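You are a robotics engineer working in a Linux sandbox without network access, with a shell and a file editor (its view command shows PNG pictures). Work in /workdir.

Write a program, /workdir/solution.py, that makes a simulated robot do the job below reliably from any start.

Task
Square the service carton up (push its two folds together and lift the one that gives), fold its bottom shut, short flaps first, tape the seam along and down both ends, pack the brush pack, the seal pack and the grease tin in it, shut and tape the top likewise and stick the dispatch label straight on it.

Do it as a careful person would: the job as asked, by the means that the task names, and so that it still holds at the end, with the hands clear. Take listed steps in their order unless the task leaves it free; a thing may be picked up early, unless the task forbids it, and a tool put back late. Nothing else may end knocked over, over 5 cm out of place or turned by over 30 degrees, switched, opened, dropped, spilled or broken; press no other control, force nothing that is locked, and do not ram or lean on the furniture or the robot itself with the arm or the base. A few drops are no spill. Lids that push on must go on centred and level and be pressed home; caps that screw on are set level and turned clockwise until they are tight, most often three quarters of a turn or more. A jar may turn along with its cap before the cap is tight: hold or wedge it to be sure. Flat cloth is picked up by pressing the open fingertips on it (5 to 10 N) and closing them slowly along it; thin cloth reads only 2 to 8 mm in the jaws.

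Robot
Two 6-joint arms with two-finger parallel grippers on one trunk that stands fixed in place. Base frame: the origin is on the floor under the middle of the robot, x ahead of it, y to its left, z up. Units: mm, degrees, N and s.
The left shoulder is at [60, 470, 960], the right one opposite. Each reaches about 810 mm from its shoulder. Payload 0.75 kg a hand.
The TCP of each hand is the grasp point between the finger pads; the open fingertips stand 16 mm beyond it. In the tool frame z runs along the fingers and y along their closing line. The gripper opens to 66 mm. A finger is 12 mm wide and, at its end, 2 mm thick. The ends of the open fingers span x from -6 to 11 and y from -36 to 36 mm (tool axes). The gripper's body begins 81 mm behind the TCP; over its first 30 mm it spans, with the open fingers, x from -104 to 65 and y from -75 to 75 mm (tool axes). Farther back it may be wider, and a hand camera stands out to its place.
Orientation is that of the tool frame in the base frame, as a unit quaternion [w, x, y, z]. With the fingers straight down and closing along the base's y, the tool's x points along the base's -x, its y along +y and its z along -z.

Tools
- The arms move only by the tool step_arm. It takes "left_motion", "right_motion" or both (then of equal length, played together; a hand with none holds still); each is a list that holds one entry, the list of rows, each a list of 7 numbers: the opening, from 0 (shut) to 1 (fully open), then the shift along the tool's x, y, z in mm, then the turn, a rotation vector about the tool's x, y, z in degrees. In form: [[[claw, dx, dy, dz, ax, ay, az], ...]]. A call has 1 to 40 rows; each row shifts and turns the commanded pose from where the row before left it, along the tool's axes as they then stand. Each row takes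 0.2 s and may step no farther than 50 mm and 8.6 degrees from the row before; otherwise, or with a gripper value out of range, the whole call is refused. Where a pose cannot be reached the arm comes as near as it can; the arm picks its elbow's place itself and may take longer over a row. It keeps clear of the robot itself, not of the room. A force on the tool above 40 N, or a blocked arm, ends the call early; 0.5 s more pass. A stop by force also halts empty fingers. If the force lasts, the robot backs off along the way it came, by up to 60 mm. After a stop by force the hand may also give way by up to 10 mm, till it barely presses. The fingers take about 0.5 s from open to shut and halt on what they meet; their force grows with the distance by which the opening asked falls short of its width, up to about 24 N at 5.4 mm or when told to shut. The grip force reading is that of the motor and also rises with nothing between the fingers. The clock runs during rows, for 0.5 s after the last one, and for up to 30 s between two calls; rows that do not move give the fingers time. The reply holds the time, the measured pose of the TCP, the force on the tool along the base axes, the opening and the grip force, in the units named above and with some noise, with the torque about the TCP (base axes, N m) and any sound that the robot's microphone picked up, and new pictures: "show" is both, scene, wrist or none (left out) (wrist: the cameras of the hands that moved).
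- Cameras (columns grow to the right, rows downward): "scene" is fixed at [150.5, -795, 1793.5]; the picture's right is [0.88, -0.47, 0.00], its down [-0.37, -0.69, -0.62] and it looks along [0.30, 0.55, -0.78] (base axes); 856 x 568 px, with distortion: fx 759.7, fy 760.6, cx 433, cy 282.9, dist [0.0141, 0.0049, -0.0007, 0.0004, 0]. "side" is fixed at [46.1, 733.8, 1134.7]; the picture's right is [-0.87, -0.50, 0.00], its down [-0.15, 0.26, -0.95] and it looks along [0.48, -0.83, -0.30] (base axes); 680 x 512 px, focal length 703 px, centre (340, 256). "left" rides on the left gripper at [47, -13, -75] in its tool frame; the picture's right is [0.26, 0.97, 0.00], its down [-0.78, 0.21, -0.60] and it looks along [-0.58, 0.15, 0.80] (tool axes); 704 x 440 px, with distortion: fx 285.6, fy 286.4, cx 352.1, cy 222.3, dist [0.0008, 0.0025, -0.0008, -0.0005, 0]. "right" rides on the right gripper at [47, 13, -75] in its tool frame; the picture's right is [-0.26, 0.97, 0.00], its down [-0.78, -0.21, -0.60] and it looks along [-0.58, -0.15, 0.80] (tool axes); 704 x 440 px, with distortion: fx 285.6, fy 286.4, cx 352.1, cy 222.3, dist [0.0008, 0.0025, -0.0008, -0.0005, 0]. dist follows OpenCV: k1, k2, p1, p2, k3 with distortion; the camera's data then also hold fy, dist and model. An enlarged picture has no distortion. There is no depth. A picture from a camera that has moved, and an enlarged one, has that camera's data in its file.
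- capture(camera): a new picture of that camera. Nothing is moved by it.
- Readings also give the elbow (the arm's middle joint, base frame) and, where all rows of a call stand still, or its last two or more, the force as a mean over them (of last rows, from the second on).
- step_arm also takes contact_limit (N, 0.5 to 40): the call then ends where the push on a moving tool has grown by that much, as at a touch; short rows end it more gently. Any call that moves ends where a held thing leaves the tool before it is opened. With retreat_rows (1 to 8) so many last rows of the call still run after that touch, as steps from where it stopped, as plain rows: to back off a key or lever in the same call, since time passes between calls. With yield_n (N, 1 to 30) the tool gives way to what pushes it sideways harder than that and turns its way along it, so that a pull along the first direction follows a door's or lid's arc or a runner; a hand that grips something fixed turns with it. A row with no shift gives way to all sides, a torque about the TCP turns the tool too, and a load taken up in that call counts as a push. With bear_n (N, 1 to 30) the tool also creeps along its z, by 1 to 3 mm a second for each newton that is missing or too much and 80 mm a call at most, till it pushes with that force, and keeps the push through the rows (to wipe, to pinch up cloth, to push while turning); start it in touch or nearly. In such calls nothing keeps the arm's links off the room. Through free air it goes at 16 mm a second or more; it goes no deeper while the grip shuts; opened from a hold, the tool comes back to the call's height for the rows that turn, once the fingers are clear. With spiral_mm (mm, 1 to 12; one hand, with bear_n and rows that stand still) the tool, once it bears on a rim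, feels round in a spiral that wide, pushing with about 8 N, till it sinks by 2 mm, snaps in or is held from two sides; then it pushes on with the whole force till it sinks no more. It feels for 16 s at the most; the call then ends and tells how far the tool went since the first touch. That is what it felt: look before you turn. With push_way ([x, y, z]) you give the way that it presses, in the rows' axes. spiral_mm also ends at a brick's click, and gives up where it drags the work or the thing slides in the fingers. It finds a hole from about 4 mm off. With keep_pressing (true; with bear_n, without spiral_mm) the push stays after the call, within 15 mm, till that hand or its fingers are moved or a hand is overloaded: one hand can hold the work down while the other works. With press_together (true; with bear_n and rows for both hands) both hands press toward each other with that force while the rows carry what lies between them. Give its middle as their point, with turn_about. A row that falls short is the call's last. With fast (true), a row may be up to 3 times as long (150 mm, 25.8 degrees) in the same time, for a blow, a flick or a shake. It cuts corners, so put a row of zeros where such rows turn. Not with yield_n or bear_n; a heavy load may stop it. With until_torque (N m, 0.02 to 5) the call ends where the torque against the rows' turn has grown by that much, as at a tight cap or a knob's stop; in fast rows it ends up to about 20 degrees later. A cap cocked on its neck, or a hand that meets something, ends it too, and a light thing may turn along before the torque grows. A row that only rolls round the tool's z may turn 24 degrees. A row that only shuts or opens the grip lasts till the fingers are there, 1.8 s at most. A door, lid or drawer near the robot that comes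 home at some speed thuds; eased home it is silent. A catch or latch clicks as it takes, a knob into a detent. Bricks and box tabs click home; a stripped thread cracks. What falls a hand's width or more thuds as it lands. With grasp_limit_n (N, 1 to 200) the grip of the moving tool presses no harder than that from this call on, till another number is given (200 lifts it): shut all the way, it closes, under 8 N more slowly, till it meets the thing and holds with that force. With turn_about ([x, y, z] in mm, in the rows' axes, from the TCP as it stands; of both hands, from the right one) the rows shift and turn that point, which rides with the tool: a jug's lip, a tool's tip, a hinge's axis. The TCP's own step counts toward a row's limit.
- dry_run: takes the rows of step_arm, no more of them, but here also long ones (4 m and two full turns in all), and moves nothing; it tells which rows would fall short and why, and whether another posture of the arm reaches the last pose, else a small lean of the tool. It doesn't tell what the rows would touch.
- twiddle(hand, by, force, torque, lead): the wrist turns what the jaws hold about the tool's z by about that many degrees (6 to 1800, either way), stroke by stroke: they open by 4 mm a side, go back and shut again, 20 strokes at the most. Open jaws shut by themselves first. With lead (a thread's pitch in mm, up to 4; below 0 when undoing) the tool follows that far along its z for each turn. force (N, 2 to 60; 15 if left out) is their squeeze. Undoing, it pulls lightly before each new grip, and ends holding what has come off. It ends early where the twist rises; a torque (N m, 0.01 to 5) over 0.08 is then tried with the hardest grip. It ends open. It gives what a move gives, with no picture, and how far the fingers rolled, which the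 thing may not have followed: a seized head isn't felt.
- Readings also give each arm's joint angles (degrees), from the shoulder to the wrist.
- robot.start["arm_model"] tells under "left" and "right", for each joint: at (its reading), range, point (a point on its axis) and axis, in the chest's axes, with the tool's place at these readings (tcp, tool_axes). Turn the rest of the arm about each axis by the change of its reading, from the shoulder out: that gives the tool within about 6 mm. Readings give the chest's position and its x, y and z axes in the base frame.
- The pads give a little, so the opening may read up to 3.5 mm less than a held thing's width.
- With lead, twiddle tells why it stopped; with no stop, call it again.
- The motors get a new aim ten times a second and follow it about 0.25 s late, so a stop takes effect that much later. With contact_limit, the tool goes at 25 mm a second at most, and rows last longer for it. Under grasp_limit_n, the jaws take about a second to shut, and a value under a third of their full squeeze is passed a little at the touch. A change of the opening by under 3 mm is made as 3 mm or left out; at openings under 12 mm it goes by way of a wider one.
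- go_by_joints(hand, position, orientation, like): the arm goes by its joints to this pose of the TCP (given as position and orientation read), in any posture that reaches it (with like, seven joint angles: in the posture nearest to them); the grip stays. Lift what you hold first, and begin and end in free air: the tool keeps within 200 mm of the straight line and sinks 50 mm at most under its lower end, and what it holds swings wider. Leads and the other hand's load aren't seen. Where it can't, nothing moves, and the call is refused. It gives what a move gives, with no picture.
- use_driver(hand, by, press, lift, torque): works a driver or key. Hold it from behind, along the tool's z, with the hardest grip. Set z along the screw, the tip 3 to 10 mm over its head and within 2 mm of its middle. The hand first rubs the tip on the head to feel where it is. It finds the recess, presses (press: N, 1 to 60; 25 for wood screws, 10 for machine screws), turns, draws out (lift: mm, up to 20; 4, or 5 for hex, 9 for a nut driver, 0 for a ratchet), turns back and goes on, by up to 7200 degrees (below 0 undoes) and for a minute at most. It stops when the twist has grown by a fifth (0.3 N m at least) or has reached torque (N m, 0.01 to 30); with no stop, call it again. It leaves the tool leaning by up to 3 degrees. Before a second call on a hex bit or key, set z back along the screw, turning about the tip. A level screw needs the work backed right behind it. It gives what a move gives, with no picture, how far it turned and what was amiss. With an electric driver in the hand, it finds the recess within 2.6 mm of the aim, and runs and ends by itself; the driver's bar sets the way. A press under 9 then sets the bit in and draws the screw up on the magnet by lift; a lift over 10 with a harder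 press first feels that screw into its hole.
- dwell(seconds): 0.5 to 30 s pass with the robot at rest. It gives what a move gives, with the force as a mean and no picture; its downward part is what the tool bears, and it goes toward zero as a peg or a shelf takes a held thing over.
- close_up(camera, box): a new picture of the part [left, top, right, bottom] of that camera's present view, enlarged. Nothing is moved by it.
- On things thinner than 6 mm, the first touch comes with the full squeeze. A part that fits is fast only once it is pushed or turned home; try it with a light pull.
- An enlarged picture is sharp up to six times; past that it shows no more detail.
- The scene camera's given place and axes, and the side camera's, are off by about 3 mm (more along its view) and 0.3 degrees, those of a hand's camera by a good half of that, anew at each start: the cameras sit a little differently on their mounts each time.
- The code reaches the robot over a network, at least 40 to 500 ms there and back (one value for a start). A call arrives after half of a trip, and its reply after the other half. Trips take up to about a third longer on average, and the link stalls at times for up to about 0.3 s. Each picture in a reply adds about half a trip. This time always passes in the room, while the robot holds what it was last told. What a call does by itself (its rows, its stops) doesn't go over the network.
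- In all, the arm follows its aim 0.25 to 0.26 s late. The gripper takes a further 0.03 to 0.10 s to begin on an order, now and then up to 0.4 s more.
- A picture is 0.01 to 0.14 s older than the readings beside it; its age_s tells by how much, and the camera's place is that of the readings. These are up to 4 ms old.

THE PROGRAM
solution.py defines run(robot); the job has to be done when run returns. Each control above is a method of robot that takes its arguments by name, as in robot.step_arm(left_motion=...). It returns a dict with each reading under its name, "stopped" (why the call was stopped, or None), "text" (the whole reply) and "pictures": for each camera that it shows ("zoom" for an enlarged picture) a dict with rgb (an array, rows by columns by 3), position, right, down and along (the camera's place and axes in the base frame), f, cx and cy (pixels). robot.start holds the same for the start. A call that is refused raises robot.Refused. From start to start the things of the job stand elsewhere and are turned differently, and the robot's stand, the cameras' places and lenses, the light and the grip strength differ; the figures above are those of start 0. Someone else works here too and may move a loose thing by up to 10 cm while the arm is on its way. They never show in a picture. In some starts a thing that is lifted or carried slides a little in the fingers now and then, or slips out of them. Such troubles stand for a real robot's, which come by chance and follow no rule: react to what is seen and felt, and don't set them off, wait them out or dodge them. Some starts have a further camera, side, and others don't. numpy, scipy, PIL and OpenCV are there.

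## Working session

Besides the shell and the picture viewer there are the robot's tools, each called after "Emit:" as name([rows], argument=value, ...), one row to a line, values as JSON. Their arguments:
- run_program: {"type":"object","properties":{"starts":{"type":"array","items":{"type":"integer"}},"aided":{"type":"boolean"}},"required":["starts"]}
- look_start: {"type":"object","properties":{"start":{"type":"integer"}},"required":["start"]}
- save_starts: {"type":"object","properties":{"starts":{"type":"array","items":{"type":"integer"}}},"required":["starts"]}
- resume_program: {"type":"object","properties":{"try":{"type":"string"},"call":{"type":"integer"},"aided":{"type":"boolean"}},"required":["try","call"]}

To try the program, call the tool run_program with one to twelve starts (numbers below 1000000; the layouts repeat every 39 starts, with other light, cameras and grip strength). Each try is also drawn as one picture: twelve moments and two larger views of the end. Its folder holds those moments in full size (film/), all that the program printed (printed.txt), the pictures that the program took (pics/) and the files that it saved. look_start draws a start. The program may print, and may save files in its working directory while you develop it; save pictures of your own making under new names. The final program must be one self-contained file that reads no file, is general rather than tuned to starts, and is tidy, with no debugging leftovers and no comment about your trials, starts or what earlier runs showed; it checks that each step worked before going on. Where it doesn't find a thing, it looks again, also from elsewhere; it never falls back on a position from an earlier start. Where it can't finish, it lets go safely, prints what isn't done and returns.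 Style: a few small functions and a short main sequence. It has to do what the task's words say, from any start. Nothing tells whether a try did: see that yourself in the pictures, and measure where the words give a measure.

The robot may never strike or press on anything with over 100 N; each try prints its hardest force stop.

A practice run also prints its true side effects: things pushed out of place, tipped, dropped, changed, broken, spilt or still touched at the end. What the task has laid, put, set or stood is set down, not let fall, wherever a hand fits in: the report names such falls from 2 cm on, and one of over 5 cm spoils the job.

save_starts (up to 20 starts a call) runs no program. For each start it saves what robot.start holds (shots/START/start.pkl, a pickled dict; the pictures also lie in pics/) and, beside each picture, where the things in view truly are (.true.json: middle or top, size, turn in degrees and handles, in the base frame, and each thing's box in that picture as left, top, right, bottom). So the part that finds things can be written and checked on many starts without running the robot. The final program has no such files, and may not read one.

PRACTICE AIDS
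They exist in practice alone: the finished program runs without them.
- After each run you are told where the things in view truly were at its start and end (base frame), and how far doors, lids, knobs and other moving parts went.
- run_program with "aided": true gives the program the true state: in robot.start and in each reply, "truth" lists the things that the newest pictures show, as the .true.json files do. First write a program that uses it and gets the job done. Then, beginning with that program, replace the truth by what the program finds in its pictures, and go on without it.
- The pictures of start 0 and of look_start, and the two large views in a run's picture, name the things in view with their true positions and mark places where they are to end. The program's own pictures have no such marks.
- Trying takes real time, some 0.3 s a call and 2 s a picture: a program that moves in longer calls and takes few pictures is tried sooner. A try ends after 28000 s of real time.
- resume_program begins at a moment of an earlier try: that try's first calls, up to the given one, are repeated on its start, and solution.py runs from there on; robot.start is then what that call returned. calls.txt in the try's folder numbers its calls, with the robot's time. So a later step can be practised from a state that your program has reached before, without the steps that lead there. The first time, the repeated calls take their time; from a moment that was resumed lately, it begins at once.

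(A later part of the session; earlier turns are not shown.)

```bash
cd /workdir; cp -r src bak_0510; wc -l src/*
```

```text
  136 src/a_kin.py
   88 src/b_cam.py
   83 src/c_fit.py
  248 src/d_rig.py
  127 src/e_things.py
  112 src/f_survey.py
  113 src/g_carton.py
   68 src/h_site.py
  108 src/i_packs.py
  217 src/j_square.py
   96 src/k_close.py
  143 src/k_tape.py
   55 src/l_turn.py
   74 src/m_fill.py
   69 src/n_label.py
   52 src/y_main.py
   11 src/z_run.py
 1800 total
```

```bash
cd /workdir; cat src/d_rig.py src/j_square.py
```

```text
# ---------------------------------------------------------------- the robot

OTHER = {"left": "right", "right": "left"}
DOWN = tool(-Z, x=-X)
PARK = V(-75, -25, 115, 0, 80, 0)
HOVER = 1050        # a hand at this height passes over everything


class Arm:
    """What is known of one arm. Poses are true ones: its errors are taken out on the way to the robot."""

    def __init__(self, side):
        self.side, self.error, self.opening = side, np.zeros(9), 66
        self.lag, self.push = np.zeros(6), np.zeros(3)
        self.taken_at = None        # the joint angles with which it took what it holds

    def read(self, reply):
        w, *xyz = reply[self.side + "_orientation"]
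        self.reading = ik_near(self.side, V(*reply[self.side + "_position"]), Rotation.from_quat([*xyz, w]).as_matrix(),
                               np.delete(reply[self.side + "_joint angles"], 2))
        self.width = reply[self.side + "_width"]
        self.p, self.R = self.place(self.reading + self.error[:6])

    def place(self, q):
        p, R = fk(self.side, q)
        return p + self.error[6:], R

    def solve(self, p, R, flip=None):
        """Joint angles for a pose; unless flip is given, in the wrist's plain posture if that has room."""
        q = ik(self.side, p - self.error[6:], R, flip)
        if flip is None and (abs(q[3]) > 130 or abs(q[5]) > 167):
            return max(q, self.solve(p, R, True), key=lambda q: -np.abs(q[3::2]).max())
        return q

    def spare(self, p, R):
        """By how many millimetres the arm could stretch beyond this pose."""
        return 602.5 - norm(p - self.error[6:] - 200 * R[:, 2] - SHOULDER[self.side])

    def reaches(self, p, R, flip=None, margin=4):
        wrist = (p - 200 * R[:, 2] - SHOULDER[self.side])[:2]
        return ease(self.solve(p, R, flip)) > margin and norm(wrist) > 200

    def ease_along(self, poses, flip):
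        """The least ease of the joints on the way through these poses."""
        joints = [self.solve(*poses[0][:2], flip)]
        for p, R, *_ in poses[1:]:
            joints.append(ik_near(self.side, p - self.error[6:], R, joints[-1]))
        return min(map(ease, joints))

    def bring(self, q, goal, point=0 * Z):
        """Joint angles with the wrist's ones as in q that have a point of the hand at the goal, or as near as may be."""
        q = q.copy()
        for _ in range(6):
            axes, points, p, R = chain(self.side, q)
            p = p + R @ point
            step = np.linalg.solve(np.cross(axes, p - points)[:3].T, goal - self.error[6:] - p)
            q[:3] += np.clip(np.degrees(step), -8, 8)
            q[2] = max(q[2], 24)
        return q

    def ascent(self, q, height):
        """Joint angles that take the hand up from q, unturned unless the wrist would get into trouble."""
        (p, R), joints = self.place(q), [q]
        while p[2] < height - 1:
            p, last = V(*p[:2], min(p[2] + 15, height)), joints[-1]
            while ik(self.side, p - self.error[6:], R)[2] < min(30, last[2]):
                p = p + 2 * unit((SHOULDER[self.side] - p + 200 * R[:, 2]) * V(1, 1, 0))
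            q = ik_near(self.side, p - self.error[6:], R, last)
            if ease(q) < min(ease(last), 7) or np.abs(q - last).max() > 10 or q[4] * last[4] < 0:
                q = self.bring(last, p)
                R = self.place(q)[1]
            joints.append(q)
        return joints

    def anchor(self):
        """Take the place where the arm has got to as the one it was sent to."""
        self.q = self.reading + self.error[:6]
        self.sent = self.command()

    def command(self):
        """Pose to ask for, so that the soft, rubbing joints reach q and press with the push."""
        axes, points, p, _ = chain(self.side, self.q)
        give = np.degrees(np.cross(axes, p - points) @ self.push / 1000 / STIFFNESS)
        return fk(self.side, self.q - self.error[:6] + self.lag + give)

    def row(self, p, R, push):
        short = max(0, -self.spare(p, R))
        q = ik_near(self.side, p - self.error[6:] + short * unit(SHOULDER[self.side] - p + 200 * R[:, 2]), R, self.q)
        if short > 25 or slack(q) < -6 or np.abs(q - self.q).max() > 40:
            raise Failed(f"the {self.side} arm cannot reach {p.round()}")
        self.lag = np.clip(self.lag + (q - self.q) * FRICTION / .12, -FRICTION, FRICTION)
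        self.q, self.push = q, push
        (p0, R0), (p1, R1) = self.sent, self.command()
        shift, turn = R0.T @ (p1 - p0), rotvec(R0.T @ R1)
        shift, turn = shift * min(1, 49.5 / (norm(shift) + 1e-9)), turn * min(1, 8.5 / (norm(turn) + 1e-9))
        self.sent = p0 + R0 @ shift, R0 @ rot(turn)
        return [float(v) for v in (min(self.opening / 66, 1), *shift, *turn)]


class Rig:
    """The two arms and their cameras."""

    def __init__(self, robot):
        self.robot, self.heard = robot, ""
        self.errors = {"left": np.zeros(15), "right": np.zeros(15), "scene": np.zeros(6)}
        self.arms = {side: Arm(side) for side in SHOULDER}
        self.left, self.right = self.arms["left"], self.arms["right"]
        self.scene = View("scene", robot.capture(camera="scene")["pictures"]["scene"])
        self.reply = robot.start
        self.set_errors(self.errors)

    def set_errors(self, errors):
        self.errors = errors
        self.scene.correct(errors)
        for side, arm in self.arms.items():
            arm.error = errors[side][6:]
            arm.read(self.reply)
            arm.anchor()

    def call(self, name, **arguments):
        try:
            self.reply = getattr(self.robot, name)(**arguments)
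        except self.robot.Refused as refusal:
            raise Failed(f"a move was refused: {refusal}")
        self.heard += "".join(line for line in self.reply["text"].splitlines() if "heard" in line)
        for arm in self.arms.values():
            arm.read(self.reply)
        return self.reply["stopped"] or ("out of reach" if "out of reach" in self.reply["text"] else None)

    def move(self, speed=150, turn=40, touching=False, left=None, right=None, **options):
        """Go through goals (p, R, push in N, opening in mm; the last two may be left out), both hands in step.

        Tells why it stopped early, if it did."""
        paths = {arm: path if isinstance(path, list) else [path]
                 for arm, path in ((self.left, left), (self.right, right)) if path is not None}
        rows = {arm: [] for arm in paths}
        for arm in paths:
            if not touching and not arm.push.any():
                arm.anchor()
        for goals in zip(*paths.values()):
            legs = []
            for arm, (p, R, *rest) in zip(paths, goals):
                p0, R0 = arm.place(arm.q)
                push, arm.opening = rest + [0 * Z, arm.opening][len(rest):]
                legs.append((arm, p0, p - p0, R0, rotvec(R0.T @ R), arm.push, push - arm.push))
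            n = int(max(max(norm(dp) / min(speed / 5, 28), norm(dr) / min(turn / 5, 6), norm(df) / 4)
                        for _, _, dp, _, dr, _, df in legs)) + 1
            for k in np.arange(1, n + 1) / n:
                for arm, p0, dp, R0, dr, f0, df in legs:
                    rows[arm].append(arm.row(p0 + k * dp, R0 @ rot(k * dr), f0 + k * df))
        for i in range(0, len(rows[arm]), 40):
            stopped = self.call("step_arm", **{a.side + "_motion": [r[i:i + 40]] for a, r in rows.items()}, **options)
            if stopped:
                for arm in paths:
                    arm.lag, arm.push = np.zeros(6), np.zeros(3)
                    arm.anchor()
                return stopped

    def go(self, *arguments, **options):
        """A move that has to run to its end."""
        stopped = self.move(*arguments, **options)
        if stopped:
            raise Failed(f"a move was stopped: {stopped}")

    def grip(self, arm, width, force=200):
        arm.opening = width
        self.call("step_arm", **{arm.side + "_motion": [[[width / 66, 0, 0, 0, 0, 0, 0]] * 5]}, grasp_limit_n=force)

    def release(self, arm, by):
        arm.taken_at = None
        self.grip(arm, min(66, arm.width + by))

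    def trace(self, arm, joints, speed=150):
        self.go(speed, **{arm.side: [arm.place(q) for q in joints]})

    def follow(self, arm, joints, speed=250):
        """Go through joint angles; where the wrist passes its straight posture, it has to hop by its joints."""
        bent = [q for q in joints if abs(q[4]) > 7 or q is joints[-1]]
        before = [q for q in bent if q[4] * arm.q[4] > 0]
        if before:
            self.trace(arm, before, speed)
        if len(before) < len(bent):
            q = bent[len(before)] - arm.error[:6]
            p, R = fk(arm.side, q)
            self.call("go_by_joints", hand=arm.side, position=p.tolist(), like=np.insert(q, 2, 0).tolist(),
                      orientation=np.roll(Rotation.from_matrix(R).as_quat(), 1).tolist())
            arm.lag = np.zeros(6)
            self.trace(arm, bent[len(before):], speed)

    def swing(self, arm, goal, speed=250):
        """Go to these joint angles by the shortest way, with the hand held up on the way."""
        start, climb, joints = arm.reading + arm.error[:6], arm.place(goal)[0][2] - arm.p[2], []
        for k in np.linspace(0, 1, int(np.abs(goal - start).max() / 3) + 2)[1:]:
            q = start + k * (goal - start)
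            while arm.place(q)[0][2] < arm.p[2] + k * climb - 1:
                q[1] -= .2
            joints.append(q)
        self.follow(arm, joints, speed)

    def park(self, *arms):
        for arm in arms:
            if np.abs(arm.q - PARK).max() > 5:
                self.rise(arm)
                self.swing(arm, PARK)

    def rise(self, arm, height=HOVER, speed=150):
        if arm.p[2] < height - 10:
            self.trace(arm, arm.ascent(arm.reading + arm.error[:6], height)[1:], speed)

    def hover(self, arm, p, R, flip=None, height=HOVER):
        """Take the hand up, over, and down to a pose in the open."""
        self.rise(arm, height)
        way = arm.ascent(arm.solve(p, R, flip), height)[::-1]
        self.swing(arm, way[0])
        self.trace(arm, way)
        if norm(arm.p - p) > 5:
            self.go(**{arm.side: (p, R)})

    def touch(self, arm, p, R, depth=14):
        """Go down through a pose till the hand meets something; tells how far above the pose that was."""
        self.go(**{arm.side: (p + 14 * Z, R)}, speed=80)
        if not self.move(25, contact_limit=10, **{arm.side: (p - depth * Z, R)}):
            raise Failed(f"the {arm.side} hand touched nothing")
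        return arm.p[2] - p[2]

    def view(self, arm):
        """A picture from the hand's camera."""
        self.call("dwell", seconds=.5)
        picture = self.robot.capture(camera=arm.side)["pictures"][arm.side]
        return View(arm.side, picture, arm.reading).correct(self.errors)

    def overview(self, centre=None, size=500):
        """A picture from the fixed camera, enlarged about a point if one is given."""
        if centre is None:
            return View("scene", self.robot.capture(camera="scene")["pictures"]["scene"]).correct(self.errors)
        frame = V(*self.scene.rgb.shape[1::-1])
        half = frame * min(.5, size * self.scene.K[0, 0] / norm(centre - self.scene.p) / frame[1] / 2)
        middle = np.clip(self.scene.project(centre), half, frame - half)
        box = [int(v) for v in (*(middle - half), *(middle + half))]
        return View("scene", self.robot.close_up(camera="scene", box=box)["pictures"]["zoom"]).correct(self.errors)


def eye(place, target, roll=0):
    """Hand pose that has its camera at that place, with the target in view beyond the fingers."""
    R = tool(target - place, x=-X) @ rot(Z * roll) @ rot(Y * 25)
    return place - R @ V(47, 0, -75), R


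# ---------------------------------------------------------------- squaring up

class Folds:
    """Poses of the two shut hands at the folds of the flat carton; s runs from the left fold to the right one."""

    def __init__(self, pose, offset=0, tilt=0, lean=0, camera=1, right_tilt=0, flip=False):
        self.u = az(wrap(pose[2] + 90, 180) - 90)
        self.n = np.cross(Z, self.u)
        self.fold = V(*pose[:2], TABLE) - 185 * self.u
        self.origin, self.length = self.fold + offset * self.n, 370
        self.tilt, self.lean, self.camera, self.right_tilt, self.flip = tilt, lean, camera, right_tilt, flip

    def left(self, s, z, more=0):
        R = rot(self.n * -(self.tilt + more)) @ rot(self.u * self.lean) @ tool(-Z, x=self.camera * self.n)
        return tip(self.origin + s * self.u + (z + 1 + 8 * cs(self.lean)[1]) * Z, R)

    def stop(self, z, k):
        """The left hand as it leans away from the rising wall and still keeps the carton from sliding."""
        return self.left(0, z + 11 * k, 6 + k * (43 - self.tilt))

    def right(self, s, z, tilt=None, y=0):
        R = rot(self.n * (self.right_tilt if tilt is None else tilt)) @ tool(-Z, x=-self.n)
        return tip(self.origin + s * self.u + (z + 1) * Z, R, y)

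    def corner(self, angle, ds, dz, tilt, y=0):
        """The right hand at the fold that rises, with the short walls at that angle."""
        c, s = cs(angle)
        return self.right(self.length - 150 + 150 * c + 3 * s + ds, 150 * s + dz, tilt, y)

    def tube(self):
        """Where the squared tube will lie."""
        return V(*(self.fold + 110 * self.u)[:2], bearing(self.u), 82)


def squaring_way(rig, bench, pose, margin):
    """The plainest way to take the flat carton at this pose, as (cost, how, points that the hands take up)."""
    ways = itertools.product((-25, 0, 28), (33, 40), (0, 15, 30), (-1, 1), (33, 22), (False, True))
    if not any(rig.right.reaches(*pinch(Folds(pose).tube(), turn, 0, 45), False, 25) for turn in (25, 0, -25, -45)):
        return None
    for how in sorted(ways, key=lambda w: w[2] + w[1] - w[4] + 3 * w[5]):
        folds = Folds(pose, *how)
        left, right = folds.left(-14, 0, 5), folds.right(384, 5)
        way = [folds.left(*goal) for goal in ((-14, 40), (-14, 0), (15, 0), (0, 0, 6))] + [folds.stop(0, 1)]
        if rig.right.reaches(*right, margin=margin / 2) and rig.left.ease_along(way, folds.flip) > margin / 2:
            wall = np.linspace(-125 * folds.n, 125 * folds.n, 11) + folds.fold - 25 * folds.u + 75 * Z
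            hands = np.r_[hand_points(*left), hand_points(*right), hand_points(*way[-1]), wall]
            if (bench.gap(hands) > margin and min(left[0][0], right[0][0]) > bench.edge + 15 + margin
                    and hands[:, 2].min() > TABLE - 3 and rig.right.reaches(*folds.corner(120, -26, 0, 33, 17), margin=margin / 4)):
                return 2 * (how[2] + how[1] - how[4]), how, hands
    return None


def squaring_plan(rig, bench):
    """Where to slide the flat carton, how to take it there, and the points that all this sweeps."""
    flat = bench.at[FLAT]
    way = squaring_way(rig, bench, flat, 7)
    if way:
        return flat, *way[1:]
    turns = {0, *(round(wrap(heading - flat[2], 180)) for heading in (-95, -82, -70))}
    steps, best = np.arange(-220, 141, 20), (np.inf,)
    shifts = sorted((np.hypot(x, y) + 4 * abs(a), x, y, a) for x in steps for y in steps for a in turns)
    room = min(10, bench.gap(patch(flat, 370, 250)) - 3)
    for margin in (18, 12):
        for cost, *shift in shifts:
            pose = flat + shift
            if cost < best[0] and pose[0] > bench.edge + 65:
                swept = np.concatenate([patch(flat + k * V(*shift), 370, 250) for k in (.3, .65, 1)])
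                way = bench.gap(swept) > room and squaring_way(rig, bench, pose, margin)
                if way and cost + way[0] < best[0]:
                    best = cost + way[0], pose, way[1], np.r_[way[2], swept]
        if len(best) > 1:
            return best[1:]
    raise Failed("there is no room to square the carton up")


def slide(rig, start, goal):
    """Drag the flat carton with the open right hand pressed on it."""
    def pose(k, force=0):
        folds = Folds(start + k * (goal - start))
        return *tip(folds.fold + 195 * folds.u + top * Z, tool(-Z, x=-folds.n)), -force * Z

    rig.park(rig.left)
    rig.right.opening, top = 66, 7
    p, R, _ = pose(0)
    rig.hover(rig.right, p + 40 * Z, R)
    top += rig.touch(rig.right, p, R)
    rig.go(40, touching=True, right=pose(0, 14))
    rig.go(60, 15, right=[pose(k, 14) for k in (.25, .5, .75, 1)])
    p, R, _ = pose(1)
    rig.go(60, right=[(p, R), (p + 40 * Z, R)])


def make_room(rig, bench, site):
    """Shift packs and slide the flat carton till both hands can get at its folds; tells how they can."""
    for _ in range(6):
        start = bench.locate(rig, FLAT, rig.left, rig.right)
        goal, how, points = squaring_plan(rig, bench)
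        points = np.r_[points, patch(site, 290, 230)]
        if bench.in_the_way(points, 14):
            clear_away(rig, bench, points, 14)
        elif goal is start:
            return Folds(goal, *how)
        if goal is not start:
            slide(rig, start, goal)
            bench.at[FLAT] = goal
    raise Failed("the flat carton does not get to where it can be squared")


def push_folds(rig, bench, folds):
    """Push the two folds together and lift the right one till the short walls stand at 75 degrees."""
    u, left, right = folds.u, rig.left, rig.right
    left.opening = right.opening = 0
    rig.hover(left, *folds.left(-14, 40), folds.flip)
    rig.hover(right, *folds.right(384, 40))
    bench.confirm(rig, FLAT, right)
    zl = rig.touch(left, *folds.left(-14, 0)) - 1
    zr = rig.touch(right, *folds.right(384, 0))
    rig.go(40, left=folds.left(-14, zl), right=folds.right(384, zr + 8))
    rig.go(25, left=folds.left(0, zl), right=folds.right(380, zr + 8))
    if not rig.move(15, contact_limit=9, right=folds.right(345, zr + 8)):
        raise Failed("the hands have missed the carton's folds")
    folds.length = 370 + (right.p - folds.right(370, zr + 8)[0]) @ u
    rig.go(25, touching=True, left=(*folds.left(0, zl), 18 * u), right=(*folds.right(folds.length, zr + 8), -18 * u))
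    arc = [(8, 22, 33), (20, 13, 30), (30, 9, 25), (45, 7, 20), (60, 7, 12), (75, 7, 5)]
    rig.go(35, left=[(*folds.left(0, zl, a / 12), f * u) for a, f, _ in arc],
           right=[(*folds.corner(a, 0, zr + 5, min(t, folds.right_tilt)), -f * rot(folds.n * -a * .4) @ u) for a, f, t in arc])
    return zl, zr


def overbend(rig, folds, zl, zr):
    """Take the raised corner in the fork of the right hand and bend the walls past square, so that they stay so."""
    def fork(angle, ds, dz, k=1):
        return *folds.corner(angle, ds, zr + 5 + dz, 5 + 28 * k, 15 * k + 2), 0 * Z, 30 * k

    rig.go(25, 15, right=[fork(75, -2, -4, k / 4) for k in (1, 2, 3, 4)])
    rig.go(25, touching=True, left=[folds.stop(zl, k) for k in (.4, .8, 1, 1)],
           right=[fork(75, -2, 6), fork(75, -26, 6), fork(75, -26, -3), fork(84, -26, -4)])
    p, R = folds.stop(zl, 1)
    rig.go(100, left=(p - 15 * folds.u + 10 * Z, R))
    rig.rise(rig.left)
    rig.go(45, touching=True, right=[fork(a, -26, -5) for a in (94, 105)])
    rig.move(25, touching=True, contact_limit=16, right=[fork(a, -26, -4) for a in (115, 124)])
    rig.call("dwell", seconds=30)
    rig.go(45, touching=True, right=[fork(a, -26, -2) for a in (112, 100, 88)] + [fork(88, -26, 45)])


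def look_at_tube(rig, bench):
    """Measure the lying tube anew; tells whether it is there, and open."""
    point = V(*bench.tube[:2], TABLE + 100)
    for arm in rig.arms.values():
        rig.rise(arm)
    views = [view_from_above(rig, arm, point) for arm in rig.arms.values()]
    rig.park(rig.right)
    tube, share = search(views + [rig.overview(point, 480)], lying, bench.tube, (12, 12, 4, 8))
    if share > .5 and tube[3] > 65:
        bench.tube = tube
    return bench.tube is tube


def square_up(rig, bench):
    """Open the flat carton into a tube."""
    if bench.tube is None or not look_at_tube(rig, bench):
        folds = make_room(rig, bench, choose_site(rig, bench, ON_FLAPS))
        heights = push_folds(rig, bench, folds)
        bench.tube = folds.tube()
        overbend(rig, folds, *heights)
        if not look_at_tube(rig, bench):
            raise Failed("the carton has not opened up")
    del bench.at[FLAT]


def pinch(tube, turn, up=21, back=0):
    """The right hand at the upper bottom flap of the lying tube, which it bends up a little."""
    u, (c, s) = az(tube[2]), cs(tube[3])
    n = np.cross(Z, u)
    p = V(*tube[:2], TABLE) + 147 * c * u + (147 * s + 1.5 + up) * Z - (101 + back) * n
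    return p, rot(u * -25) @ tool(rot(Z * turn) @ n, x=u)


def standing_up(tube, turn, site):
    """Poses of the hand that lift the tube, tip it upright, turn it above everything, and set it down at the site."""
    def hand(k, place, yaw=0):
        M = rot(Z * yaw) @ rot(u * -90 * k)
        return place + M @ (p + k * (straight - p) - middle), M @ rot(u * 25 * k) @ R

    u, (c, s), (p, R), straight = az(tube[2]), cs(tube[3]), pinch(tube, turn), pinch(tube, turn, 0, 5)[0]
    middle, goal, yaw = V(*tube[:2], TABLE + 75 * s) + 73.5 * c * u, V(*site[:2], TABLE + 126), wrap(site[2] - tube[2])
    via, way = V(365, min(tube[1], site[1]) - 20, goal[2]), []
    for k in np.linspace(0, 1, 10):
        c, s = cs(90 * k)
        way.append(hand(k, V(*(middle + (via - middle) * k * k)[:2], TABLE + 126 * s + 75 * c + 85 * k)))
    way += [hand(1, via + (goal - via) * k * k + 85 * Z, yaw * k) for k in np.linspace(0, 1, 9)[1:]]
    return way + [hand(1, goal + 15 * Z, yaw), hand(1, goal, yaw)]


def stand_up(rig, bench):
    """Lift the tube by a bottom flap and stand it on its top flaps where the arms have most room."""
    if bench.box:
        return
    tube, site, right = bench.tube, choose_site(rig, bench, ON_FLAPS) - 8 * X, rig.right
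    ways = {turn: [pinch(tube, turn, 0, 45), pinch(tube, turn, 0, 5), *standing_up(tube, turn, site)] for turn in range(25, -51, -5)}
    way = max(ways.values(), key=lambda way: min(right.ease_along(way, False), 18))
    rig.park(rig.left)
    right.opening = 40
    rig.hover(right, *way[0], False)
    rig.go(60, right=way[1:3])
    rig.grip(right, 0)
    if not 1 < right.width < 8:
        raise Failed("the tube's flap is not in the hand")
    rig.go(100, 30, right=way[3:-1])
    bench.box = Box(site, ON_FLAPS, tube[3] - 3)
    rig.go(30, right=way[-1])
    rig.grip(right, 26)
    rig.go(right=(right.p + 60 * Z, right.R))
    look_at_box(rig, bench, rig.left, right)
```

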